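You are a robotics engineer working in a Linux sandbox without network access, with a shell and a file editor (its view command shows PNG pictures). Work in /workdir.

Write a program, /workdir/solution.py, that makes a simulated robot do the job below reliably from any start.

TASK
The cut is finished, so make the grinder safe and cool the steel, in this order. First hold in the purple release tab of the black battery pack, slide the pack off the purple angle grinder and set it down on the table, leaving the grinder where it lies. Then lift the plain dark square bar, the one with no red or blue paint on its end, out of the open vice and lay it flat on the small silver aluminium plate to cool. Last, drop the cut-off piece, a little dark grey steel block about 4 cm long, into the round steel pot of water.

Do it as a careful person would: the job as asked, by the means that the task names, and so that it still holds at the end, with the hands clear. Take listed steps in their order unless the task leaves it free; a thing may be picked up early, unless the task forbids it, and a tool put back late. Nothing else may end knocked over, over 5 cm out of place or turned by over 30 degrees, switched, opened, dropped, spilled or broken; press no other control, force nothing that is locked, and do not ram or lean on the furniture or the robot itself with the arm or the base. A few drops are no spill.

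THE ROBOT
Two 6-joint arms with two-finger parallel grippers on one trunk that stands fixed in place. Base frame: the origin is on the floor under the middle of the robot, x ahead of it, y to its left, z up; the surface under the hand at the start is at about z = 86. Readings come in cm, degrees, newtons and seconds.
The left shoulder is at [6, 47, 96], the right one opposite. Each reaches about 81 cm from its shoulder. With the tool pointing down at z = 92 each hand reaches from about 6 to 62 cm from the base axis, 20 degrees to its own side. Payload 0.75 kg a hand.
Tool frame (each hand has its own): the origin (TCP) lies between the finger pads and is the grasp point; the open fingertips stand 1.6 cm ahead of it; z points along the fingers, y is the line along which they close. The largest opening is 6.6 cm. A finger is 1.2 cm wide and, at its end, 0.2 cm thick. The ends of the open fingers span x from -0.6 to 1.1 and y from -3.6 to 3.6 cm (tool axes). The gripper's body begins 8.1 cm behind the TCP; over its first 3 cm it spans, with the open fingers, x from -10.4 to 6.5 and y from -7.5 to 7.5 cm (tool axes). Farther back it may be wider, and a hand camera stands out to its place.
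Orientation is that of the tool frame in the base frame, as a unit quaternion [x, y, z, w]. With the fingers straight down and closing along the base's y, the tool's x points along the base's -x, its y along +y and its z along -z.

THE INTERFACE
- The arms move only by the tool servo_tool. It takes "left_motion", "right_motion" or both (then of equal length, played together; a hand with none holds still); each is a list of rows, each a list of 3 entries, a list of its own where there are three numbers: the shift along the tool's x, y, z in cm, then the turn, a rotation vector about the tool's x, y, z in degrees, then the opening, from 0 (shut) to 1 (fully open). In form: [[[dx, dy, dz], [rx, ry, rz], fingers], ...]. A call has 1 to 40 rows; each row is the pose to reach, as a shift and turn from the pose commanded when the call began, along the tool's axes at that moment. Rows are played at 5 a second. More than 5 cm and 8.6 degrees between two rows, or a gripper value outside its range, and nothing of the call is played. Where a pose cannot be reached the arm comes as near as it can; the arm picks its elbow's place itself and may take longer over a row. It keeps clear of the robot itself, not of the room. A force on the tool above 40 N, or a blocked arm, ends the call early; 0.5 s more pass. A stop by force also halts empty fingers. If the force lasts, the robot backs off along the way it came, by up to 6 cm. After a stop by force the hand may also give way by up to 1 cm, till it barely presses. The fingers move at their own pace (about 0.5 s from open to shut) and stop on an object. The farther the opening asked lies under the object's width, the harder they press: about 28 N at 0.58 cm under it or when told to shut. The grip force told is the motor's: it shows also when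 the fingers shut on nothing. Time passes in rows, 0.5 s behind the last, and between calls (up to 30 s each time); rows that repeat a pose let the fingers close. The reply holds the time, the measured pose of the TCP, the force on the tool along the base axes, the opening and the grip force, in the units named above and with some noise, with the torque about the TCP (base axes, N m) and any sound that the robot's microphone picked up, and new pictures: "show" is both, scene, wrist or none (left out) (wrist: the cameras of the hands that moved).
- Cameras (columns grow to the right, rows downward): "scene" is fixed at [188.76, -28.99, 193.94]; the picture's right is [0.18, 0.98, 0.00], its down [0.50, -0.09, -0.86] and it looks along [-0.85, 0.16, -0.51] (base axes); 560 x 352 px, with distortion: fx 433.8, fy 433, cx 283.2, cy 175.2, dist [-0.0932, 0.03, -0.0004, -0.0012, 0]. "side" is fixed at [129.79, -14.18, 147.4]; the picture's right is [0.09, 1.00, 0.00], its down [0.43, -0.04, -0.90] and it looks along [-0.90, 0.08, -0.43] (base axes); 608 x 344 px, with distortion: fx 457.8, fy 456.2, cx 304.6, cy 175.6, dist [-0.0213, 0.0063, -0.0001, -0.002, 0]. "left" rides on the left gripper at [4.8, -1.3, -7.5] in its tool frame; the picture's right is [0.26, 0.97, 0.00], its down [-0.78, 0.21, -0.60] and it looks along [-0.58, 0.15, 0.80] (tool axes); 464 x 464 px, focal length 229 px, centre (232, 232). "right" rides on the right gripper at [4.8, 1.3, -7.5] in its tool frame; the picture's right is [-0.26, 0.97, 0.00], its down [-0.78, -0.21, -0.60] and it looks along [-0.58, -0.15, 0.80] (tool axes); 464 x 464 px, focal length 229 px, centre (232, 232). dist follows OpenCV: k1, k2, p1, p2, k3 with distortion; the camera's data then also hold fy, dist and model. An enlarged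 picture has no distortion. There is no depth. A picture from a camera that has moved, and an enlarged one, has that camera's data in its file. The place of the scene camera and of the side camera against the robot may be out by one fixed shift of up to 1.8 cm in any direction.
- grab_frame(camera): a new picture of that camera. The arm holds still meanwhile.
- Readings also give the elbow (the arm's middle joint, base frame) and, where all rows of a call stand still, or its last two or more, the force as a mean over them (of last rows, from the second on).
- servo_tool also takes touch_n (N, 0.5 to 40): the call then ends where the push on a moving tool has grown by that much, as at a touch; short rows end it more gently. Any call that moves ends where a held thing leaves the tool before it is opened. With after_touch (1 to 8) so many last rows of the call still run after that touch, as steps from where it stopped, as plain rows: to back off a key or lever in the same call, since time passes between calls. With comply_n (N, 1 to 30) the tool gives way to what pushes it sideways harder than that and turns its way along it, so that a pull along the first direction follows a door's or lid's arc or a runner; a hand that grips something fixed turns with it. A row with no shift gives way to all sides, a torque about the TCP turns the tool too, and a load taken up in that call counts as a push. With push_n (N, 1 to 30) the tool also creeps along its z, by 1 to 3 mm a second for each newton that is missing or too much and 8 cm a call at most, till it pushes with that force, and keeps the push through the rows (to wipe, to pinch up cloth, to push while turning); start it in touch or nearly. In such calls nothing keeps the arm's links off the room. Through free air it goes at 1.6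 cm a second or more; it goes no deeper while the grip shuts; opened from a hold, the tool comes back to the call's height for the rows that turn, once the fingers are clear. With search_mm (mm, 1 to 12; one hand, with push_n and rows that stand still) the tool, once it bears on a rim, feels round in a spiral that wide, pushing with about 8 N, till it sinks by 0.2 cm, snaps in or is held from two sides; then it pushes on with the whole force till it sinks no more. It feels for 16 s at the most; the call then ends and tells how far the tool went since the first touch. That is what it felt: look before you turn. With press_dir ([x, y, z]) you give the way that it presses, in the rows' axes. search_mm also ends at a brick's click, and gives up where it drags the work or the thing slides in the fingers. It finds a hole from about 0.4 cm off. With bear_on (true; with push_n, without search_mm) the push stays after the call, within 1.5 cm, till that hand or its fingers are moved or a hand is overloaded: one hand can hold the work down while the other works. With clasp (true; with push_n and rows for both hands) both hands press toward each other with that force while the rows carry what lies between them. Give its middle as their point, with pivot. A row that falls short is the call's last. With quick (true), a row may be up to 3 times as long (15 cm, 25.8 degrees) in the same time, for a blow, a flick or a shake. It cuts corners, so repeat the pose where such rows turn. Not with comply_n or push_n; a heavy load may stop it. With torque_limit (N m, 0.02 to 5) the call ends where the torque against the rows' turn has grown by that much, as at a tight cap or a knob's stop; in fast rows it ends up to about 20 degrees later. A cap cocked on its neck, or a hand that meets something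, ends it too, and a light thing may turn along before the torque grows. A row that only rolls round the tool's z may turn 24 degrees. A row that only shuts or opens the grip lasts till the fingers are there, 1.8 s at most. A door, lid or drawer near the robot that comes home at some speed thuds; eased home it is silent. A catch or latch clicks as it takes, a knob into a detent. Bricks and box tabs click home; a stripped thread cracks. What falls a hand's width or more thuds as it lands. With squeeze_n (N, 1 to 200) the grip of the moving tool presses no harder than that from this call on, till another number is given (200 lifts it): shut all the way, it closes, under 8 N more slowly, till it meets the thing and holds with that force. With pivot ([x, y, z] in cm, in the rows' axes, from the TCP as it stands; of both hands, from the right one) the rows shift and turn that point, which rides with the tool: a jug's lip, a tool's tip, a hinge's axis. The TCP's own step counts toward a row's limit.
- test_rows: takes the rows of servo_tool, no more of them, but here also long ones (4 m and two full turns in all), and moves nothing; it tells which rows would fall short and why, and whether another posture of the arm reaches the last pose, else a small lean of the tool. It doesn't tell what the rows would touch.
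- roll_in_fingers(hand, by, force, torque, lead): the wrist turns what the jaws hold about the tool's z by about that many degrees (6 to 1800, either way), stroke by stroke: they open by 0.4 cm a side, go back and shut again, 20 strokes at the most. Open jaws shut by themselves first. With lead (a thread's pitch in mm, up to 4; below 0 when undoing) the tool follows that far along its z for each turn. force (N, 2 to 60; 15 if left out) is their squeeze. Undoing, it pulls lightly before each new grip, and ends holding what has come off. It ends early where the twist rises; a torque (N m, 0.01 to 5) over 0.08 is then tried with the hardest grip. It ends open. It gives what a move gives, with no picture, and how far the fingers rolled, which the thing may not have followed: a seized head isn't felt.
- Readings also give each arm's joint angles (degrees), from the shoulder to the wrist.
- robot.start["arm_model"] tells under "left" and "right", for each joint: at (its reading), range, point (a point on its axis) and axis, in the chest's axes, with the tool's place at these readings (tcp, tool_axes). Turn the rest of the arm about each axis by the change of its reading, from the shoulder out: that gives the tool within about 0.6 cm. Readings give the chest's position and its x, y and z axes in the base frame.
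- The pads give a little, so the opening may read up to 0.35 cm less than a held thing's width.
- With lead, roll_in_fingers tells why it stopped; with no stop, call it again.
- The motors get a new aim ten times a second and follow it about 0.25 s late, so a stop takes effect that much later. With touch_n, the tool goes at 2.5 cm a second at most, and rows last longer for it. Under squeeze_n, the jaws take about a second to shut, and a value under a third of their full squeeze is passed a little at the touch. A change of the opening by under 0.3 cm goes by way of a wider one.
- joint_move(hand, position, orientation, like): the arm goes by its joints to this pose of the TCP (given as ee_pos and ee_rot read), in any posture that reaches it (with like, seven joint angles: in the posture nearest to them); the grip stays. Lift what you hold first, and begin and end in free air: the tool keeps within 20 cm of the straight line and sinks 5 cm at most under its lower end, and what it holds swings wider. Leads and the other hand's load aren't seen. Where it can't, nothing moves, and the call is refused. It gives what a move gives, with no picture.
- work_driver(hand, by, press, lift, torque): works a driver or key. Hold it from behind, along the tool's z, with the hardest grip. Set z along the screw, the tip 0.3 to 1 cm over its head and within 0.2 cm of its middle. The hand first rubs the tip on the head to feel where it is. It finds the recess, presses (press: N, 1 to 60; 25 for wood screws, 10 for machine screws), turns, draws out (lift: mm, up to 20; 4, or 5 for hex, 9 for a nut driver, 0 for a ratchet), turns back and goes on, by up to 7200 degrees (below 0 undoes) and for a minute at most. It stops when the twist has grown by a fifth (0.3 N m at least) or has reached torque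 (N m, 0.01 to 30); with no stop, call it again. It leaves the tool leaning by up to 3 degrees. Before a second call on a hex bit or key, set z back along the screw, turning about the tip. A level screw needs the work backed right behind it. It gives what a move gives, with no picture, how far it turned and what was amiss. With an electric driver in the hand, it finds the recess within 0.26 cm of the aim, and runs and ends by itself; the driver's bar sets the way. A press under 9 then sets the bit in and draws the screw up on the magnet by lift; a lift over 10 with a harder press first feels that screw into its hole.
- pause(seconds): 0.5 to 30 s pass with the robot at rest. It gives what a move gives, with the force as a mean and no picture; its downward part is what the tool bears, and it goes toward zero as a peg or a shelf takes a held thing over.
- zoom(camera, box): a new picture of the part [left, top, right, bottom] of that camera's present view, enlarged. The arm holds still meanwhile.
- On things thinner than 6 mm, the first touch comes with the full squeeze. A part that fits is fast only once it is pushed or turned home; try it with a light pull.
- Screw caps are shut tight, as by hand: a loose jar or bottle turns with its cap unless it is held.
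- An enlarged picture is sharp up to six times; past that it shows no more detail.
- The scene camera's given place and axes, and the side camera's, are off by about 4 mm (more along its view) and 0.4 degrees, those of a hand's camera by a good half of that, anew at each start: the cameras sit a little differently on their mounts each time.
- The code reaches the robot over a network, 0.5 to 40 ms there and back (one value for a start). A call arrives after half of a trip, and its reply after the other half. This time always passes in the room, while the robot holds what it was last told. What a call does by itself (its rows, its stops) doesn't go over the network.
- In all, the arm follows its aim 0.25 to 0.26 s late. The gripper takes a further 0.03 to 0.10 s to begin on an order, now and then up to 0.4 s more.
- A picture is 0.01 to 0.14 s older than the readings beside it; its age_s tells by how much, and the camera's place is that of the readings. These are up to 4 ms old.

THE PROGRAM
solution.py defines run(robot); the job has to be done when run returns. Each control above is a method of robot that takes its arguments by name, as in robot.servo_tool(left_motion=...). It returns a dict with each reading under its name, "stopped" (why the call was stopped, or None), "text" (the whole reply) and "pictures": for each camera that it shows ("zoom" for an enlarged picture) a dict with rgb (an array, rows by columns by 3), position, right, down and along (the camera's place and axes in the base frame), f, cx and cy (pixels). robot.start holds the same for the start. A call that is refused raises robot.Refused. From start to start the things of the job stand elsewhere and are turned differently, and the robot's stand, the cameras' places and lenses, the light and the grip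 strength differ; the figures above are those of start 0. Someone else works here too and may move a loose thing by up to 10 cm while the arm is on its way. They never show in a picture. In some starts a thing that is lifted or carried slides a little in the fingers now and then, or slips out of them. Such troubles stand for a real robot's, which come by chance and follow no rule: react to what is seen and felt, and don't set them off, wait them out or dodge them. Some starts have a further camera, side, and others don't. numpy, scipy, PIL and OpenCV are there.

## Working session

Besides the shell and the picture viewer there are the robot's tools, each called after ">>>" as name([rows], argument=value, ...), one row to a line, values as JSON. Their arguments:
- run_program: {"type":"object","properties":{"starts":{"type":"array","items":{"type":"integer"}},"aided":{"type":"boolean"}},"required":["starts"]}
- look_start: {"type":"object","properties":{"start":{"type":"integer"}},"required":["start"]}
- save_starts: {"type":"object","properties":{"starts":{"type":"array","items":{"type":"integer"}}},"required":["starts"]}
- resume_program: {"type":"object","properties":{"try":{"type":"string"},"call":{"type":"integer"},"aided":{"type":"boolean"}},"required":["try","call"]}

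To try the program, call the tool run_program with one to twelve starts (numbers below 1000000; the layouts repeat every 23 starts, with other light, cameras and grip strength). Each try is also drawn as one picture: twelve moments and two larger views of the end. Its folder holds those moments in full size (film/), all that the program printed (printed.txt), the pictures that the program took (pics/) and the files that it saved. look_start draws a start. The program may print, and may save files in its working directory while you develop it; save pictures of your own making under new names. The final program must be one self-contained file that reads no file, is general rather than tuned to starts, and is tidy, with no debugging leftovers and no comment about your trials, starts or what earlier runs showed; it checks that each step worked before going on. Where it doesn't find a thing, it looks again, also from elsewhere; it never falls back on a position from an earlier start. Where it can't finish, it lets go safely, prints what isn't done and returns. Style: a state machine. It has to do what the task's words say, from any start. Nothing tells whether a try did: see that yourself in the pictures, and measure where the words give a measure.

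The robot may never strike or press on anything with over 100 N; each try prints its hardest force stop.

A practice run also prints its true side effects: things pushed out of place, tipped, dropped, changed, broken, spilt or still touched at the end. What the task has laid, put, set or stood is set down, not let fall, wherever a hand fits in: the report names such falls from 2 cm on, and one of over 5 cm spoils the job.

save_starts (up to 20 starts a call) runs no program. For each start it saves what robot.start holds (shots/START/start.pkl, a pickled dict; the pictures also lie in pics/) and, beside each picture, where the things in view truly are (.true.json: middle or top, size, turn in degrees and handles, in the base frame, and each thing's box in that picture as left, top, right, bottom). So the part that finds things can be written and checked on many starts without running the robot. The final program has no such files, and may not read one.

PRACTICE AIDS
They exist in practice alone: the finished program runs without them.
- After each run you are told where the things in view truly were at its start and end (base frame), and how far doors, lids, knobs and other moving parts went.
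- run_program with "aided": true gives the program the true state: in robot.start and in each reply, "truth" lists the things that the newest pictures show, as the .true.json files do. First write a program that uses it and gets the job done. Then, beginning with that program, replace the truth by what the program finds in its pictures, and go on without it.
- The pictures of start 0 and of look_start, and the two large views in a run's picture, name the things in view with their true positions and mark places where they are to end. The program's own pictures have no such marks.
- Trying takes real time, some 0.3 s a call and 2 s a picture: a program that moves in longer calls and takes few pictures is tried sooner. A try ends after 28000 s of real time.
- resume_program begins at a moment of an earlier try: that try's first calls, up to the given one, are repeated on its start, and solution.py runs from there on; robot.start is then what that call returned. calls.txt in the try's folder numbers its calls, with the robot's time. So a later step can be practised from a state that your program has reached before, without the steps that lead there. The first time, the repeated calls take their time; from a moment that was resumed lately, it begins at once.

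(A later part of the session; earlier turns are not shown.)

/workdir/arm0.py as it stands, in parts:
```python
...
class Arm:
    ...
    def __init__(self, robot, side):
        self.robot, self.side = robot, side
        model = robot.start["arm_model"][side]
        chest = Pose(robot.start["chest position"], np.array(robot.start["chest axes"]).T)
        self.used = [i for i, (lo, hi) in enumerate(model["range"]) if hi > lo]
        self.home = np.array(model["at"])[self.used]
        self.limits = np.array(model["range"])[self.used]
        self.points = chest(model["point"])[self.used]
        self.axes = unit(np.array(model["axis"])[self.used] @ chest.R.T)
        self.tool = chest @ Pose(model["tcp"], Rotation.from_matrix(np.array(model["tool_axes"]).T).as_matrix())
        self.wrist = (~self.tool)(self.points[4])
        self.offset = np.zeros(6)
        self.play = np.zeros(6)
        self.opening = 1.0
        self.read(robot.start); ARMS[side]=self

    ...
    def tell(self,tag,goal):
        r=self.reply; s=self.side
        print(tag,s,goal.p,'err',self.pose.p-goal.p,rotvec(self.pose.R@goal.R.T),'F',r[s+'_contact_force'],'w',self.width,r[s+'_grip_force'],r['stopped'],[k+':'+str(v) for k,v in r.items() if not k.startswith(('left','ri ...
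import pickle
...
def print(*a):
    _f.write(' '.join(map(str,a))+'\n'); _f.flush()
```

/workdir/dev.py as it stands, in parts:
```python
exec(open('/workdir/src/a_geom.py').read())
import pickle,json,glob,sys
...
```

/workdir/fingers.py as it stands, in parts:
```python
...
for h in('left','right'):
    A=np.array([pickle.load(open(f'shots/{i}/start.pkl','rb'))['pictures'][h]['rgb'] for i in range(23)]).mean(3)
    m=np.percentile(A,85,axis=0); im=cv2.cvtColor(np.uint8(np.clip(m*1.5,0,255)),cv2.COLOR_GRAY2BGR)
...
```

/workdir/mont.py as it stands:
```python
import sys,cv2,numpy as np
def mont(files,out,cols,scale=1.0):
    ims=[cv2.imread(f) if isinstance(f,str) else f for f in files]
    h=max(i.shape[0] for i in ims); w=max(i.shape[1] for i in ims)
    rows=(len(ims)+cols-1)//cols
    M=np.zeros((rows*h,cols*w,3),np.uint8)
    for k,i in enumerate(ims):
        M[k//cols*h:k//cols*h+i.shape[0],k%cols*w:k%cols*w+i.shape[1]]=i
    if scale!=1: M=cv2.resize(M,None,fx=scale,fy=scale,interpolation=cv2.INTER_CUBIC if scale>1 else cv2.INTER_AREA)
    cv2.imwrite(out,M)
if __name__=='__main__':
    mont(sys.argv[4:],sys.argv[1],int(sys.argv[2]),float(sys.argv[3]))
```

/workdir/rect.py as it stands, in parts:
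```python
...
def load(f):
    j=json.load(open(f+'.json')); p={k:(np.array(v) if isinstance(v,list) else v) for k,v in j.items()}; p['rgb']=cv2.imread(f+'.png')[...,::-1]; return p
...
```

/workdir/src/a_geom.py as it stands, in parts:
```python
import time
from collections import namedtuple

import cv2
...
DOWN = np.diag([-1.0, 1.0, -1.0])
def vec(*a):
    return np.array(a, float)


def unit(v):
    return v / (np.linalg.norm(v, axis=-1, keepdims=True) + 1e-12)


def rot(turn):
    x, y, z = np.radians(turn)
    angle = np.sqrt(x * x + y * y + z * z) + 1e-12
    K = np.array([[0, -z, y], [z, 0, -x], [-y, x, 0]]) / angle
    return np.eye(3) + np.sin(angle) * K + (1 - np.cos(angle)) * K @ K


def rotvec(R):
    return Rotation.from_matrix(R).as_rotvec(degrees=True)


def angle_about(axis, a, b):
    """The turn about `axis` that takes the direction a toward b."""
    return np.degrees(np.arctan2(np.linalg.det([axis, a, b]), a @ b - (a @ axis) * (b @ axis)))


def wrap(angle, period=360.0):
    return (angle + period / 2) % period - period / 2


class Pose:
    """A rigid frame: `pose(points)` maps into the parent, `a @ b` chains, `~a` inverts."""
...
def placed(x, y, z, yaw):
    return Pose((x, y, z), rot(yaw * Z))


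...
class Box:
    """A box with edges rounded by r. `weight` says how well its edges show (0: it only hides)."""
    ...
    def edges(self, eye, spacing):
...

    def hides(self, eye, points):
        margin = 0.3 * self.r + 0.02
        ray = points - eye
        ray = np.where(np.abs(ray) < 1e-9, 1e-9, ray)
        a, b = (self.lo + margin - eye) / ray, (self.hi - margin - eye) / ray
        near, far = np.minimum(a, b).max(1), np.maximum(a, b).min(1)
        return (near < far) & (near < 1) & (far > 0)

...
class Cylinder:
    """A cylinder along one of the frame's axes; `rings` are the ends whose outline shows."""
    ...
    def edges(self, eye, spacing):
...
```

```bash
cd /workdir && cat > src/b_things.py <<'E'
# ---------------------------------------------------------------- the things (origins under their middles)

TABLE = 86.0
FLOORS = {"vice": 8.5, "plate": 0.4, "pot": 0.4}      # how high each of these bears what lies on or in it
PACK_SEAT = Pose((-14.0, 0, 0.85))                    # the pack on its rails, in the grinder's frame
JAW_SEAT = Pose((-4.1, 0, 0), rot(90 * Z))            # between the jaws, in the vice's frame

# `period` is the turn after which a thing looks the same; `step` is the grid on which it is sought.
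Kind = namedtuple("Kind", "parts size period step")


def pack_parts(x=0.0, z=0.0):
    """The battery pack: body, grey shoe (toward +x), top of the release tab (toward -x) and lamps."""
    return [Box((x - 2.5, x + 2), (-3.55, 3.55), (z, z + 10.5), 0.5),
            Box((x + 2, x + 2.6), (-3, 3), (z + 0.3, z + 9.8), 0.2),
            Box((x - 3.17, x - 2.5), (-1.5, 1.5), (z + 10, z + 10.1)),
            *(Box((x - 1, x - 0.48), (y - 0.4, y + 0.4), (z + 10.5, z + 10.57)) for y in (-1.2, 0, 1.2))]


GRINDER = [Box((-11.1, -9), (-3.65, 3.65), (0.05, 8.42), 0.5),
           Box((-16.4, -11.1), (-3.4, 3.4), (0, 0.8), 0.2, 0.5),
           Cylinder(0, (0, 3.55), (-9, -1), 2.7, 1, ()),
           Cylinder(0, (0, 3.55), (1, 9), 3.1, 1, ()),
           Cylinder(2, (13.1, 0), (0, 8), 3.0, 0),
           Cylinder(1, (13.1, 3.3), (-14, -5), 1.4, 0.5, ()),
           Cylinder(2, (13.1, 0), (8.25, 8.45), 6.2, 1, (1,), False),
           Cylinder(2, (13.1, 0), (8.45, 8.5), 4.1, 1, (1,), False)]
VICE = [Box((-9.8, 9.8), (-7.5, 7.5), (0, 1.3), 0.4),
        Box((-9.3, -5.3), (-5, 5), (1.3, 9.35), 0.4),
        Box((-6.1, -5.3), (-5, 5), (8.5, 9.5)),
        Box((-5.3, -2.9), (-5, 5), (1.4, 8.5)),
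        Box((-2.3, 0.3), (-5, 5), (8.5, 9.5)),
        Box((0.3, 3.7), (-5, 5), (3.1, 9.4), 0.4),
        Box((-2.9, 9.7), (-4, 4), (1.4, 3)),
        Box((7.7, 9.7), (-2.4, 2.4), (3, 7.4), 0.4),
        Cylinder(0, (0, 5.6), (3.7, 14.5), 0.85, 0.3, ()),
        Cylinder(0, (0, 5.6), (14.5, 16.9), 1.2, 0.5),
        *(Cylinder(2, (x, y), (1.3, 1.55), 1.05, 1, (1,), False) for x in (-7.3, 6.7) for y in (-6.2, 6.2))]
POT = [Cylinder(2, (0, 0), (0.3, 12.7), 6.2, 0.5, (0,)),
       Cylinder(2, (0, 0), (12.7, 12.9), 6.45, 1, (1,), False),
       Cylinder(2, (0, 0), (12.9, 12.95), 5.9, 1, (1,), False)]

KINDS = {"grinder with pack": Kind(GRINDER + pack_parts(PACK_SEAT.p[0], PACK_SEAT.p[2]), vec(35, 13, 11), 360, 1.5),
         "grinder": Kind(GRINDER, vec(35, 13, 9), 360, 1.5),
         "pack": Kind(pack_parts(), vec(5.2, 7.1, 10.5), 360, 0.8),
         "vice": Kind(VICE, vec(20, 15, 9.5), 360, 1.2),
         "pot": Kind(POT, vec(13, 13, 13), 0, 0.8),
         "plate": Kind([Box((-7.5, 7.5), (-5, 5), (0, 0.4))], vec(15, 10, 0.4), 180, 0.8),
         "bar": Kind([Box((-11, 11), (-0.6, 0.6), (0, 1.2))], vec(22, 1.2, 1.2), 180, 0.6),
         "piece": Kind([Box((-2, 2), (-0.6, 0.6), (0, 1.2))], vec(4, 1.2, 1.2), 180, 0.4)}


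def lump(z0, x0, y0, z1, x1=None, y1=None):
    """The eight corners of a body whose rectangular section changes evenly from z0 to z1."""
    return np.array([(x, y, z) for z, xs, ys in ((z0, x0, y0), (z1, x1 or x0, y1 or y0)) for x in xs for y in ys], float)


def bounds(name):
    x, y, z = KINDS[name].size
    return lump(0, (-x / 2, x / 2), (-y / 2, y / 2), z)


def fill(corners, spacing=1.5):
    """Points spread through a lump."""
    cube = corners.reshape(2, 2, 2, 3)
    for axis in range(3):
        a, b = cube.take([0], axis), cube.take([1], axis)
        count = int(np.linalg.norm(b - a, axis=-1).max() / spacing) + 2
        cube = np.concatenate([a + (b - a) * s for s in np.linspace(0, 1, count)], axis)
    return cube.reshape(-1, 3)


E
cat > src/c_vision.py <<'E'
# ---------------------------------------------------------------- pictures

# Points on the edges of things, each with the stretch of edge that it stands for.
Marks = namedtuple("Marks", "points spans weights owner")


def outline(things, eye, spacing):
    """The edges of the (name, pose) pairs that show from `eye`, about `spacing` radians apart."""
    parts = [(owner, part, pose) for owner, (name, pose) in enumerate(things) for part in KINDS[name].parts]
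    rows = [np.c_[pose(points), tangents @ pose.R.T * length, np.tile((weight, owner, k), (len(points), 1))]
            for k, (owner, part, pose) in enumerate(parts) if part.weight
            for points, tangents, length, weight in part.edges((~pose)(eye), spacing)]
    rows = np.vstack(rows + [np.zeros((0, 9))])
    for k, (_, part, pose) in enumerate(parts):
        rows = rows[(rows[:, 8] == k) | ~part.hides((~pose)(eye), (~pose)(rows[:, :3]))]
    return Marks(rows[:, :3], rows[:, 3:6], rows[:, 6], rows[:, 7].astype(int))


def only(marks, chosen):
    return Marks(*(column[chosen] for column in marks))


class View:
    """One picture: where its camera is, and how plainly edges of each direction show in it."""

    DIRECTIONS = 12
    BLURS = vec(1.2, 1.8, 2.7, 4.0, 6.0)
    TONES = np.array([[0.3, 0.5, 0.2], [1, -1, 0], [-0.5, -0.5, 1]], "f4")

    def __init__(self, camera, picture):
        self.camera, self.rgb = camera, picture["rgb"]
        self.f, self.centre = picture["f"], vec(picture["cx"], picture["cy"]) - 0.5
        axes = np.array([picture["right"], picture["down"], picture["along"]]).T
        self.told = self.pose = Pose(picture["position"], Rotation.from_matrix(axes).as_matrix())
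        self.height, self.width = self.rgb.shape[:2]
        self.open = np.pad(np.ones((self.height - 6, self.width - 6), "u1"), 3)
        self.tones = cv2.GaussianBlur(np.log(self.rgb.astype("f4") + 25) @ self.TONES.T, (0, 0), 0.7)
        self.ridges, self.faint = self.find_ridges()
        self.blurred = {}

    def find_ridges(self):
        """For each direction, thin lines where the picture changes across it; and the change that is just noise."""
        dx, dy = (cv2.Sobel(self.tones, cv2.CV_32F, i, 1 - i, scale=1 / 8) for i in (1, 0))
        v, u = np.mgrid[-5:6, -5:6]
        strengths, crests = [], []
        for angle in np.pi * np.arange(self.DIRECTIONS) / self.DIRECTIONS:
            c, s = float(np.cos(angle)), float(np.sin(angle))
            streak = np.exp(-0.5 * ((u * c + v * s) / 2.5) ** 2 - 0.5 * ((v * c - u * s) / 0.5) ** 2)
            change = cv2.filter2D(dy * c - dx * s, -1, streak / streak.sum())
            strength = np.sqrt(cv2.transform(change * change, np.ones((1, 3))))
            beside = [cv2.warpAffine(strength, np.array([[1, 0, -k * s], [0, 1, k * c]]), (self.width, self.height))
                      for k in (-1, 1)]
            strengths.append(strength)
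            crests.append((strength >= beside[0]) & (strength > beside[1]))
        strengths = np.array(strengths)
        faint = 0.006 + 2 * float(np.median(strengths[:, ::4, ::4]))
        crests = np.array(crests) & (strengths > 0.85 * strengths.max(0))
        return crests * strengths ** 2 / (strengths ** 2 + faint ** 2), faint

    def evidence(self, blur):
        """For each direction and pixel, up to 1 for an edge of that direction within `blur` pixels."""
        blur = self.BLURS[np.abs(np.log(self.BLURS / blur)).argmin()]
        if blur not in self.blurred:
            near = np.array([cv2.GaussianBlur(layer * self.open, (0, 0), blur) for layer in self.ridges])
            near = np.minimum(near * np.float32(2.5 * blur), 1)
            self.blurred[blur] = 1.25 * (near - near.mean(0))
        return self.blurred[blur]

    def depth(self, points):
        return (points - self.pose.p) @ self.pose.R[:, 2]

    def project(self, points):
        local = (points - self.pose.p) @ self.pose.R
        return self.f * local[..., :2] / np.maximum(local[..., 2:], 0.3) + self.centre

    def cover(self, mask, points, margin):
        """Clears in `mask` what the hull of `points` hides, and `margin` pixels round it."""
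        points = points[self.depth(points) > 0.5]
        if len(points) > 2:
            hull = cv2.convexHull(np.clip(self.project(points), -9000, 9000).astype("i4"))
            cv2.fillConvexPoly(mask, hull, 0)
            cv2.polylines(mask, [hull], True, 0, int(2 * margin) + 1)

    def index(self, u, v):
        return np.clip(v + 0.5, 0, self.height - 1).astype("i4") * self.width + np.clip(u + 0.5, 0, self.width - 1).astype("i4")

    def shows(self, points):
        return (self.open.take(self.index(*self.project(points).T)) > 0) & (self.depth(points) > 1)

    def strokes(self, marks):
        """The marks in pixels: places, half stretches, offsets of their direction's layer, and weights."""
        places = self.project(marks.points)
        halves = self.project(marks.points + marks.spans / 2) - places
        layers = np.round(np.arctan2(halves[:, 1], halves[:, 0]) / np.pi * self.DIRECTIONS).astype("i4") % self.DIRECTIONS
        weights = marks.weights * np.minimum(np.linalg.norm(halves, axis=1) / 4, 1)
        return places, halves, layers * self.open.size, weights

    def match(self, marks, reach):
        """For each mark: its normal, how far along that the picture's edge lies, and how sure that is."""
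        places, halves, _, _ = self.strokes(marks)
        normals = unit(halves) @ np.array([[0, 1.0], [-1, 0]])
        offsets = np.arange(-int(2.5 * reach + 2), int(2.5 * reach + 2) + 0.1, 0.5)
        grid = (places[:, None, None] + offsets[:, None, None] * normals[:, None, None]
                + np.linspace(-0.8, 0.8, 5)[:, None] * halves[:, None, None])
        profile = cv2.remap(self.tones, grid.reshape(len(places), -1, 2).astype("f4"), None, cv2.INTER_LINEAR,
                            borderMode=cv2.BORDER_REPLICATE).reshape(len(places), -1, 5, 3).mean(2)
        change = np.linalg.norm(profile[:, 2:] - profile[:, :-2], axis=-1)
        a, b, c = change[:, :-2], change[:, 1:-1], change[:, 2:]
        peaks = offsets[2:-2] + 0.5 * np.clip(0.5 * (a - c) / (a - 2 * b + c - 1e-9), -0.5, 0.5)
        votes = ((b >= a) & (b > c)) * b ** 2 / (b ** 2 + (1.5 * self.faint) ** 2) * (1 + 5 * np.minimum(b, 0.2))
        votes = votes * np.exp(-0.5 * (peaks / reach) ** 2)
        total = votes.sum(1)
        return normals, (votes * peaks).sum(1) / (total + 1e-9), total / (total + 0.3)


class Search:
    """Seeks one thing, lying at a given height, in several views at once."""

    def __init__(self, name, height, views, masks):
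        self.name, self.kind, self.height = name, KINDS[name], height
        self.views, self.masks = views, masks
        self.layers = {}

    def rate(self, x, y, yaw, shifts, tolerance):
        """The share of the thing's edges that the pictures bear out, for each shift from (x, y)."""
        pose, total = placed(x, y, self.height, yaw), np.zeros(len(shifts), "c8")
        slack = np.abs(shifts).max() + self.kind.size.max() / 2
        for k, (view, mask) in enumerate(zip(self.views, self.masks)):
            depth, place = view.depth(pose.p), view.project(pose.p)
            beyond = np.maximum(-place, place - (view.width, view.height)).max()
            if depth < 2 or beyond > 2 * slack * view.f / depth:
                continue
            blur = view.BLURS[np.abs(np.log(view.BLURS * depth / (tolerance * view.f))).argmin()]
            if (k, blur) not in self.layers:
                self.layers[k, blur] = ((view.evidence(blur) + np.complex64(1j)) * mask).ravel()
            spacing = np.clip(self.kind.size.max() / 12 / depth, 3 / view.f, None)
            marks = outline([(self.name, pose)], view.pose.p, spacing)
            _, halves, layers, _ = view.strokes(marks)
            weights = marks.weights * np.linalg.norm(halves, axis=1)
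            local = ((marks.points - view.pose.p) @ view.pose.R).astype("f4")
            moved = (shifts @ view.pose.R[:2]).astype("f4")
            scale = np.float32(view.f) / np.maximum(moved[:, 2:] + local[:, 2], 0.3)
            u, v = ((moved[:, i:i + 1] + local[:, i]) * scale + np.float32(view.centre[i]) for i in (0, 1))
            total += self.layers[k, blur].take(layers + view.index(u, v)) @ (weights / (weights.sum() + 1e-9)).astype("c8")
        return total.real / np.maximum(total.imag + 0.1, 0.75)

    def best(self, x, y, yaws, reach, step, tolerance):
        line = np.arange(-round(reach / step), round(reach / step) + 1) * step
        shifts = np.stack(np.meshgrid(line, line), -1).reshape(-1, 2)
        for yaw in yaws:
            rates = self.rate(x, y, yaw, shifts, tolerance)
            yield rates.max(), x + shifts[rates.argmax(), 0], y + shifts[rates.argmax(), 1], yaw

    def run(self, centre, reach, yaw=0.0, swing=180.0):
        """The likeliest places within `reach` (x, y) of `centre` and `swing` of `yaw`, as (rate, pose), best first."""
        step, period = self.kind.step, self.kind.period
        turn = np.degrees(2.6 * step / np.hypot(*self.kind.size[:2]))
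        swing = min(swing, period / 2)
        yaws = yaw + np.linspace(-swing, swing, 2 * int(np.ceil(swing / turn)) + 1)
        side = max(0.4 * min(np.linalg.norm(view.pose.p - centre) for view in self.views), 8.0)
        counts = np.ceil(2 * np.ones(2) * reach / side).astype(int)
        xs, ys = (centre[i] + (np.ones(2) * reach)[i] * ((2 * np.arange(n) + 1) / n - 1) for i, n in enumerate(counts))
        rough = sorted((found for x in xs for y in ys
                        for found in self.best(x, y, yaws, np.max(reach / counts), step, 0.5 * step)), reverse=True)
        leads = []
        for found in rough:
            if len(leads) < 6 and all(np.hypot(found[1] - lead[1], found[2] - lead[2]) > 2 * step
                                      or abs(wrap(found[3] - lead[3], period or 1)) > 3 * turn for lead in leads):
                leads.append(found)
        for share, tolerance in ((0.4, 0.3 * step), (0.15, 0.15)):
            turns = share * turn * (np.arange(-2, 3) if period else np.zeros(1))
            leads = [max(self.best(x, y, yaw + turns, 3 * share * step, share * step, tolerance)) for _, x, y, yaw in leads]
        return [(float(rate), placed(x, y, self.height, yaw)) for rate, x, y, yaw in sorted(leads, reverse=True)]


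E
cat > src/d_arm.py <<'E'
# ---------------------------------------------------------------- an arm

class Trouble(Exception):
    """A step did not go as planned."""


class Arm:
    """Moves one hand to true poses, allowing for the joints' offsets, sag and friction."""

    TIPS = 1.6
    WIDEST = 6.6
    HOUSING = [lump(-8.1, (-2.8, 2.8), (-7.5, 7.5), -11.3),
               lump(-9.4, (-11.1, -6), (-2.2, 2.2), -13.6),
               lump(-11, (-7, 2.8), (-2.6, 2.6), -14),
               lump(-14, (-2.8, 2.8), (-2.8, 2.8), -22)]
    CAMERA = lump(-7.3, (2.8, 6.5), (-2.4, 2.4), -10)

    def __init__(self, robot, side):
        self.robot, self.side = robot, side
        model = robot.start["arm_model"][side]
        chest = Pose(robot.start["chest position"], np.array(robot.start["chest axes"]).T)
        self.used = [i for i, (lo, hi) in enumerate(model["range"]) if hi > lo]
        self.home = np.array(model["at"])[self.used]
        self.limits = np.array(model["range"])[self.used]
        self.points = chest(model["point"])[self.used]
        self.axes = unit(np.array(model["axis"])[self.used] @ chest.R.T)
        self.tool = chest @ Pose(model["tcp"], Rotation.from_matrix(np.array(model["tool_axes"]).T).as_matrix())
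        self.shoulder = self.points[1]
        self.offset = np.zeros(6)         # true joint angles less the readings
        self.opening = self.WIDEST        # what the fingers are told
        self.load = None                  # the held thing's name, and its pose in the tool's frame
        self.heard = ""
        self.read(robot.start)
        self.goal, self.play = self.q, np.zeros(6)

    def read(self, reply):
        self.q = np.array(reply[self.side + "_joint angles"])[self.used]
        self.width = reply[self.side + "_gripper_width"]

    # ---- kinematics

    def links(self, q):
        frames = [Pose()]
        for axis, point, turn in zip(self.axes, self.points, q - self.home):
            R = rot(axis * turn)
            frames.append(frames[-1] @ Pose(point - R @ point, R))
        return frames

    def fk(self, q):
        return self.links(q)[-1] @ self.tool

    @property
    def pose(self):
        return self.fk(self.q + self.offset)

    def hinges(self, q):
        """Each joint's axis and a point on it."""
        return [(frame.R @ axis, frame(point)) for frame, axis, point in zip(self.links(q), self.axes, self.points)]

    def ik(self, pose, stretch=0.98):
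        """The readings that put the tool truly at `pose`, elbow up; None if there are none."""
        a, (_, shoulder, elbow, _, wrist, _) = self.axes, self.points
        aim = (pose @ ~self.tool)(wrist) - shoulder
        upper, fore = elbow - shoulder, wrist - elbow
        cos = (aim @ aim - upper @ upper - fore @ fore) / (2 * np.linalg.norm(upper) * np.linalg.norm(fore))
        if abs(cos) > stretch:
            return None
        d = np.zeros(6)
        d[0] = angle_about(a[0], np.cross(a[1], Z), aim)
        d[2] = np.degrees(np.arccos(cos)) - angle_about(a[2], upper, fore)
        d[1] = angle_about(a[1], upper + rot(a[2] * d[2]) @ fore, rot(-a[0] * d[0]) @ aim)
        rest = (rot(a[0] * d[0]) @ rot(a[1] * d[1]) @ rot(a[2] * d[2])).T @ pose.R @ self.tool.R.T
        roll = rest @ a[5]
        d[3] = angle_about(a[3], a[5], roll)
        d[4] = angle_about(a[4], a[5], rot(-a[3] * d[3]) @ roll)
        d[5] = angle_about(a[5], a[4], (rot(a[3] * d[3]) @ rot(a[4] * d[4])).T @ rest @ a[4])
        q = wrap(self.home + d - self.offset)
        return q if np.all((q > self.limits[:, 0] + 2) & (q < self.limits[:, 1] - 2)) and q[4] > 10 else None

    def easy_ik(self, pose):
        """As ik, but only for postures that leave room to move about."""
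        q = self.ik(pose, 0.92)
        roomy = q is not None and np.all((q > self.limits[:, 0] + 10) & (q < self.limits[:, 1] - 8))
        return q if roomy and q[4] > 22 and abs(q[3]) < 80 else None

    # ---- its shape

    def fingers(self, width):
        """The fingers as lumps in the tool's frame."""
        a = width / 2
        finger = [lump(self.TIPS, (-0.65, 0.65), (a, a + 0.25), -4.6, (-3.1, 3.1), (a, a + 2.2)),
                  lump(-4.6, (-3.1, 3.1), (a, a + 2.2), -8.1, (-2.2, 2.2), (a - 0.5, a + 2.6))]
        return [part * (1, side, 1) for side in (-1, 1) for part in finger]

    def limbs(self, q):
        """The upper arm and the forearm as lumps in the base frame."""
        _, (axis, shoulder), (_, elbow), _, (_, wrist), _ = self.hinges(q + self.offset)
        return [Pose(a, np.c_[np.cross(axis, unit(b - a)), axis, unit(b - a)])(
            lump(-3, (-thick, thick), (-thick, thick), np.linalg.norm(b - a) + 3))
            for a, b, thick in ((shoulder, elbow, 5.5), (elbow, wrist, 3.5))]

    def held(self):
        return [self.load[1](bounds(self.load[0]))] if self.load else []

    # ---- motion

    def give(self, q):
        """How far each joint sags at `q`, and how far friction holds it back from there."""
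        out = np.linalg.norm((self.links(q)[4](self.points[4]) - self.shoulder)[:2])
        return vec(0, 1.1, 0.35, 0, 0, 0), vec(0.15, 0.3 + 0.02 * out, 0.38, 0.2, 0.2, 0.15)

    def follow(self, path, free=True, hold=2):
        """Plays joint goals. A `free` move is one through air, so where it ends tells how the joints sag."""
        back = ~self.fk(self.goal - self.give(self.goal)[0] + self.play)
        previous, rows = self.q if free else self.goal, []
        for q in path:
            sag, friction = self.give(q)
            self.play = np.clip(self.play + 10 * (q - previous), -friction, friction)
            step, previous = back @ self.fk(q - sag + self.play), q
            rows.append([step.p.tolist(), rotvec(step.R).tolist(), self.opening / self.WIDEST])
        reply = self.robot.servo_tool(**{self.side + "_motion": rows + rows[-1:] * hold})
        self.read(reply)
        self.heard += str(reply.get("heard", ""))
        self.goal = self.q if free or reply["stopped"] else path[-1]
        self.play = sag if reply["stopped"] else np.clip(self.play + path[-1] - self.goal, -friction, friction)
        if reply["stopped"]:
            raise Trouble(reply["stopped"])

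    def straight(self, start, end, step):
        """Joint goals along the straight line between two poses; None if it leaves the arm's reach."""
        shift, turn = end.p - start.p, rotvec(end.R @ start.R.T)
        count = min(int(max(np.linalg.norm(shift), np.linalg.norm(turn) / 2.5) / step) + 1, 36)
        path = [self.ik(start.moved(shift * k / count, turn * k / count)) for k in range(1, count + 1)]
        return None if any(q is None for q in path) else path

    def line(self, end, step=1.2, free=True):
        path = self.straight(self.pose if free else self.fk(self.goal + self.offset), end, step)
        if path is None:
            raise Trouble("a pose is out of reach")
        self.follow(path, free)

    def settle(self, pose, within=0.2):
        for _ in range(3):
            if np.linalg.norm(self.pose.p - pose.p) > within:
                self.line(pose)

    def swing(self, corners):
        """Goes by the joints through the given readings."""
        path = [self.q]
        for q in corners:
            start, end = self.fk(path[-1]), self.fk(q)
            count = int(max(np.abs((q - path[-1]) / (2, 2, 3, 4, 4, 5)).max(), np.linalg.norm(end.p - start.p) / 2.2,
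                            np.linalg.norm(rotvec(end.R @ start.R.T)) / 5)) + 1
            path += list(np.linspace(path[-1], q, count + 1)[1:])
        for first in range(1, len(path), 24):
            self.follow(path[first:first + 24])

    def grip(self, opening):
        """Opens or shuts the fingers where the hand is."""
        self.opening = opening
        self.follow([self.goal], free=False, hold=5)

    def lower(self, pose, farthest):
        """Goes down past `pose` until something bears the hand up, then stops pressing."""
        self.line(pose.moved(1.0 * Z), 0.5)
        start = self.pose
        for depth in np.arange(0.35, 1.0 + farthest, 0.35):
            self.line(start.moved(-depth * Z), free=False)
            if self.pose.p[2] - (start.p[2] - depth) > 0.55:
                return self.follow([self.q])
        raise Trouble("nothing bore the load where it was to be set down")


E
cat > src/e_world.py <<'E'
# ---------------------------------------------------------------- what is known of the scene

class World:
    """A Kalman filter over the things' places, the joints' offsets and the cameras' mounting errors."""

    def __init__(self, arms):
        self.arms = arms
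        self.anchors = {}                 # where each thing was last found
        self.random = np.random.default_rng(0)
        spreads = {name: (1, 1, 1) for name in KINDS}
        spreads.update({camera: (0.35,) * 3 + (0.3,) * 3 for camera in ("scene", "side")})
        for side in arms:
            spreads.update({side: (0.15,) * 3 + (0.2,) * 3, side + " joints": (2, 0.4, 0.5, 4, 1.5, 3.5)})
        ends = np.cumsum([len(spread) for spread in spreads.values()])
        self.slots = {key: slice(end - len(spread), end) for (key, spread), end in zip(spreads.items(), ends)}
        self.x = np.zeros(ends[-1])
        self.P = np.diag(np.concatenate(list(spreads.values())) ** 2.0)
        shared = np.zeros((len(self.x), 3))
        shared[self.slots["scene"]][:3] = shared[self.slots["side"]][:3] = 0.8 * np.eye(3)
        self.P += shared @ shared.T
        self.last_q = {side: arm.q for side, arm in arms.items()}
        for arm in arms.values():         # the readings are off by degrees, but only by millimetres at the fingers
            typical = Pose(arm.shoulder + 41 * X, DOWN)
            rows = np.zeros((3, len(self.x)))
            rows[:, self.slots[arm.side + " joints"]] = np.radians(
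                [np.cross(axis, typical.p - point) for axis, point in arm.hinges(arm.ik(typical))]).T
            self.P = self.narrowed(rows.T @ rows / 0.5 ** 2)

    def narrowed(self, information):
        P = np.linalg.solve(np.eye(len(self.x)) + self.P @ information, self.P)
        return (P + P.T) / 2

    def __contains__(self, name):
        return name in self.anchors

    def __getitem__(self, name):
        x, y, yaw = self.x[self.slots[name]]
        return self.anchors[name].moved((x, y, 0), yaw * Z)

    def put(self, name, pose, spread=0.7):
        slot = self.slots[name]
        self.anchors[name] = pose
        self.x[slot] = self.P[slot, :] = self.P[:, slot] = 0
        self.P[slot, slot] = np.diag([spread, spread, np.degrees(2 * spread / KINDS[name].size[0])]) ** 2

    def forget(self, name):
        self.anchors.pop(name, None)

    def doubt(self, arm):
        """How uncertain the hand's orientation still is, in degrees."""
        slot = self.slots[arm.side + " joints"]
        axes = np.array([axis for axis, _ in arm.hinges(arm.q)])
        return np.sqrt(np.trace(axes.T @ self.P[slot, slot] @ axes))

    # ---- from the unknowns to pixels

    def aim(self, view):
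        """Gives the view its camera's pose as now estimated."""
        error = self.x[self.slots[view.camera]]
        view.pose = view.told @ Pose(error[:3], rot(error[3:])) if view.camera in self.arms else view.told.moved(*error.reshape(2, 3))
        if view.camera in self.arms:
            arm = self.arms[view.camera]
            view.pose = arm.fk(arm.q + self.x[self.slots[arm.side + " joints"]]) @ ~arm.fk(arm.q) @ view.pose

    def marks(self, view, names, pixels):
        """The visible edges of the named things; their owners count through the known things."""
        self.aim(view)
        marks = outline([(name, self[name]) for name in self.anchors], view.pose.p, pixels / view.f)
        named = np.array([name in names for name in self.anchors], bool)
        return only(marks, named[marks.owner] & view.shows(marks.points))

    def jacobian(self, view, marks):
        """How far each mark moves in the picture for a unit of each unknown."""
        speed = np.zeros((len(marks.points), len(self.x), 3))

        def turning(axis, origin):
            return np.radians(np.cross(axis, marks.points - origin))

        axes = view.pose.R.T if view.camera in self.arms else np.eye(3)
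        first = self.slots[view.camera].start
        for k, axis in enumerate(axes):
            speed[:, first + k], speed[:, first + 3 + k] = -axis, -turning(axis, view.pose.p)
        if view.camera in self.arms:
            arm, slot = self.arms[view.camera], self.slots[view.camera + " joints"]
            speed[:, slot] = -np.stack([turning(*hinge) for hinge in arm.hinges(arm.q + self.x[slot])], 1)
        for owner, name in enumerate(self.anchors):
            own, first = marks.owner == owner, self.slots[name].start
            speed[own, first], speed[own, first + 1] = X, Y
            speed[own, first + 2] = turning(Z, self[name].p)[own] * bool(KINDS[name].period)
        local, speed = (marks.points - view.pose.p) @ view.pose.R, speed @ view.pose.R
        flow = speed[..., :2] - speed[..., 2:] * (local[:, None, :2] / local[:, None, 2:])
        return (view.f * flow / local[:, None, 2:]).transpose(0, 2, 1)

    # ---- learning from a picture

    def align(self, view, names, prior):
        """Moves the unknowns, within their uncertainty, to where the edges fit the picture best."""
        root = np.linalg.cholesky(self.P)
        for spread in (1.3, 0.3):
            marks = self.marks(view, names, 12)
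            if len(marks.points) < 8:
                return
            flow = self.jacobian(view, marks) @ root
            _, sizes, basis = np.linalg.svd(flow.reshape(-1, len(self.x)), full_matrices=False)
            sizes = sizes / np.sqrt(len(flow))
            if sizes[0] * spread < 1.3:
                return
            basis, sizes = basis[sizes > 0.4], sizes[sizes > 0.4]
            flow, so_far = (flow @ basis.T).astype("f4"), basis @ np.linalg.solve(root, self.x - prior)
            places, _, layers, weights = view.strokes(marks)
            best, step = np.zeros((1, len(sizes))), np.full(len(sizes), spread)
            for blur in view.BLURS[view.BLURS <= sizes[0] * spread][::-1]:
                count = (3000 if len(best) > 1 else 12000) // len(best)
                trials = np.repeat(best, count, 0)
                trials = np.vstack([best, trials + step * self.random.normal(size=trials.shape)]).astype("f4")
                u, v = (np.float32(places[:, i]) + trials @ flow[:, i].T for i in (0, 1))
                rates = view.evidence(blur).take(layers + view.index(u, v)) @ np.float32(weights / (weights.sum() + 10))
                best = trials[np.argsort(((trials + so_far) ** 2).sum(1) / 250 - rates)[:40]]
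                step = np.minimum(0.5 * step, 0.6 * blur / sizes)
            self.x = self.x + root @ (best[0] @ basis)

    def refine(self, view, names, prior):
        """Draws the edges onto the picture's; gives the uncertainty that is left."""
        P = self.P
        for reach in (3, 2, 1.5, 1.2, 1):
            marks = self.marks(view, names, 8)
            if not len(marks.points):
                break
            normals, offsets, sure = view.match(marks, reach)
            weights = view.strokes(marks)[3]
            weights = weights * sure / (1 + np.bincount(marks.owner, weights) / 25)[marks.owner]
            weights = weights / (0.7 ** 2 + (0.06 * view.f / view.depth(marks.points)) ** 2)
            J = np.einsum("ni,nik->nk", normals, self.jacobian(view, marks))
            P = self.narrowed(J.T @ (J * weights[:, None]))
            self.x = prior + P @ (J.T @ (weights * (offsets + J @ (self.x - prior))))
        return P

    def support(self, view, names):
        """For each named thing in view: the share of its edges that the picture bears out, and their amount."""
        marks = self.marks(view, names, 8)
        places, _, layers, weights = view.strokes(marks)
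        found = view.evidence(1.8).take(layers + view.index(*places.T))
        amounts, sums = (np.bincount(marks.owner, w, len(self.anchors)) for w in (weights, weights * found))
        return {name: (total / amount, amount) for name, total, amount in zip(self.anchors, sums, amounts) if amount > 1}

    def absorb(self, view, names):
        """Learns from the named things in one view; gives those that are not where they were."""
        prior = self.x.copy()
        self.align(view, names, prior)
        P = self.refine(view, names, prior)
        support = self.support(view, names)
        borne_out = [name for name, (share, _) in support.items() if share > 0.25]
        if not borne_out:
            self.x, P = prior, self.P
        elif len(borne_out) < len(support):
            P = self.refine(view, borne_out, prior)
        self.P = P
        for side, arm in self.arms.items():
            arm.offset = self.x[self.slots[side + " joints"]].copy()
        return [name for name, (_, amount) in support.items() if name not in borne_out and amount > 15]

    def admit(self, view):
        """Readies a new picture: blanks the robot out of it and allows for play in the joints."""
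        self.aim(view)
        for side, arm in self.arms.items():
            own = side == view.camera
            if own:
                travel = min(np.abs(arm.q - self.last_q[side]).max() / 15, 1.0)
                slot, self.last_q[side] = self.slots[side + " joints"], arm.q
                self.P[slot, slot] += (0.1 + travel) * np.diag(vec(0.12, 0.1, 0.1, 0.2, 0.2, 0.2) ** 2)
            shape = arm.fingers(arm.width) + arm.held() + ([] if own else arm.HOUSING + [arm.CAMERA])
            for corners in [arm.pose(part) for part in shape] + ([] if own else arm.limbs(arm.q)):
                view.cover(view.open, fill(corners, 4), 8 if own else 3)

    def search(self, name, views, centre, reach, on=None, **turned):
        """The likeliest places of a thing that lies on the table, or on the thing named by `on`."""
        masks = [view.open.copy() for view in views]
        for view, mask in zip(views, masks):
            self.aim(view)
            for other in set(self.anchors) - {name, on, "plate"}:
                for part in KINDS[other].parts:
                    view.cover(mask, self[other](part.corners()), 2)
        return Search(name, TABLE + FLOORS.get(on, 0.0), views, masks).run(centre, reach, **turned)


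E
python3 - <<'E'
s=open('/workdir/src/a_geom.py').read()
s=s.replace('''    def hides(self, eye, points):
        margin = 0.3''','''    def corners(self):
        return np.array([(x, y, z) for x, y, z in product(*zip(self.lo, self.hi))])

    def hides(self, eye, points):
        margin = 0.3''')
s=s.replace('''    def hides(self, eye, points):
        ray, start = points''','''    def corners(self):
        ring = [rot(turn * self.axis) @ np.roll(self.axis, 1) * self.radius for turn in range(0, 360, 20)]
        return np.array([self.centre + end * self.axis + out for end in self.span for out in ring])

    def hides(self, eye, points):
        ray, start = points''')
s=s.replace("import time\nfrom collections import namedtuple\n","from collections import Counter, namedtuple\nfrom itertools import product\n")
s=s.replace("np.array([(x, y, z) for x, y, z in product(*zip(self.lo, self.hi))])","np.array(list(product(*zip(self.lo, self.hi))))")
open('/workdir/src/a_geom.py','w').write(s)
E
cat > lib.py <<'E'
import glob,pickle,json,sys,time,os
for _f in sorted(glob.glob('/workdir/src/[a-z]_*.py')): exec(compile(open(_f).read(),_f,'exec'))
from mont import mont
np.set_printoptions(precision=2,suppress=True,linewidth=200)
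cv2.setNumThreads(1)
class Fake: pass
def truth(i):
    T={}
    for f in glob.glob(f'/workdir/shots/{i%23}/pics/*.true.json'):
        for t in json.load(open(f))['things']: T[t['name']]=t
    c=lambda n:np.array(T[n]['centre'])
    g=lambda n,h=0:placed(*c(n)[:2],86+h,T[n]['yaw'])
    b=c('square steel bar'); p=c('battery pack')
    return {'grinder with pack':placed(p[0]+14,p[1],86,0),'vice':placed(b[0]+4.7,b[1]-2.5,86,0),'pot':g('quench pot'),'bar':g('square steel bar',8.5),'plate':g('aluminium coupon'),'piece':g('steel sample')}
def undist(p,zoom=1):
    if 'dist' not in p: return p
    K=np.array([[p['f'],0,p['cx']-.5],[0,p['fy'],p['cy']-.5],[0,0,1]]); K2=K.copy(); K2[1,1]=p['f']
    return dict(p,rgb=cv2.undistort(p['rgb'],K,p['dist'],None,K2))
def draw(W,view,scale=1,mask=True,extra=()):
    im=cv2.resize(np.ascontiguousarray(view.rgb[...,::-1]),None,fx=scale,fy=scale,interpolation=cv2.INTER_CUBIC); im=(255*(im/255.)**.7).astype('u1')
    if mask:
        cs,_=cv2.findContours(cv2.resize(view.open,im.shape[1::-1],interpolation=0),cv2.RETR_LIST,cv2.CHAIN_APPROX_SIMPLE); cv2.drawContours(im,cs,-1,(255,128,0),1)
    m=W.marks(view,list(W.anchors),7)
    for P,col in [(m.points,(0,255,255))]+[(outline([e],view.pose.p,5/view.f).points,(0,0,255)) for e in extra]:
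        for u in (view.project(P)+.5)*scale-.5:
            if abs(u).max()<5000: cv2.circle(im,tuple(map(int,u*16)),12,col,-1,cv2.LINE_AA,4)
    return im
def err(name,a,b): return np.r_[(a.p-b.p)[:2],wrap(a.yaw-b.yaw,KINDS[name].period or 1e-6)]
E
cat > t1.py <<'E'
from lib import *
ims=[]
for i in map(int,sys.argv[1:]):
    rb=Fake(); rb.start=pickle.load(open(f'shots/{i}/start.pkl','rb')); T=truth(i)
    arms={s:Arm(rb,s) for s in('left','right')}; W=World(arms)
    t0=time.time(); v=View('scene',undist(rb.start['pictures']['scene'])); W.admit(v); out=f'{i} view {time.time()-t0:.1f}'
    for n in('grinder with pack','vice','pot'):
        t0=time.time(); r=W.search(n,[v],vec(50,0,86),vec(28,56)); out+=f' | {n[:4]} {r[0][0]:.2f} {max([0]+[s for s,p in r if np.linalg.norm(p.p-r[0][1].p)>4]):.2f} {err(n,r[0][1],T[n])} {time.time()-t0:.0f}s'
        W.put(n,r[0][1],2); W.absorb(v,[n])
    print(out)
    h=View('right',rb.start['pictures']['right']); W.admit(h); t0=time.time(); lost=W.absorb(h,list(W.anchors)); print('    ',lost,{k[:4]:np.array(a) for k,a in W.support(h,list(W.anchors)).items()},arms['right'].offset,f'{W.doubt(arms["right"]):.2f} {time.time()-t0:.1f}s')
    ims.append(draw(W,h))
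mont(ims,'v/a.png',4,1)
E
python3 t1.py 0 1 2 3
```

```text
0 view 0.4 | grin 0.51 0.40 [-1.47 -0.73  0.  ] 3s | vice 0.48 0.36 [-1.82 -1.5  -1.07] 3s | pot 0.68 0.31 [-2.32 -1.8   0.  ] 0s
     ['grinder with pack'] {'grin': array([ 0.1 , 95.09]), 'vice': array([ 0.66, 75.5 ]), 'pot': array([ 0.93, 65.47])} [ 1.09 -0.12 -0.01 -1.92  0.39 -2.64] 0.88 1.3s
1 view 0.2 | grin 0.58 0.40 [-2.02  0.29  0.  ] 6s | vice 0.55 0.40 [-1.72  0.58  0.  ] 7s | pot 0.77 0.33 [-1.92  0.4   0.  ] 0s
     [] {'grin': array([ 0.77, 96.04]), 'vice': array([ 0.64, 68.12]), 'pot': array([ 0.88, 50.46])} [ 0.13 -0.17 -0.04  1.15 -0.56 -2.99] 0.61 0.8s
2 view 0.2 | grin 0.60 0.35 [0.2  0.54 0.  ] 6s | vice 0.58 0.38 [0.9 0.5 0. ] 6s | pot 0.83 0.29 [0.96 0.56 0.  ] 0s
     [] {'grin': array([ 0.75, 74.13]), 'vice': array([ 0.58, 69.39]), 'pot': array([ 0.82, 57.16])} [-0.88 -0.08 -0.09  1.55 -0.46  0.37] 0.61 0.6s
3 view 0.2 | grin 0.64 0.44 [-0.45 -0.56 -0.9 ] 6s | vice 0.56 0.37 [ 0.2  -0.72 -1.07] 6s | pot 0.73 0.38 [ 0.28 -0.56  0.  ] 0s
     [] {'grin': array([ 0.75, 96.11]), 'vice': array([ 0.54, 51.17]), 'pot': array([ 0.78, 45.43])} [-0.01 -0.32 -0.06  0.46 -2.26  2.94] 0.62 0.6s
```

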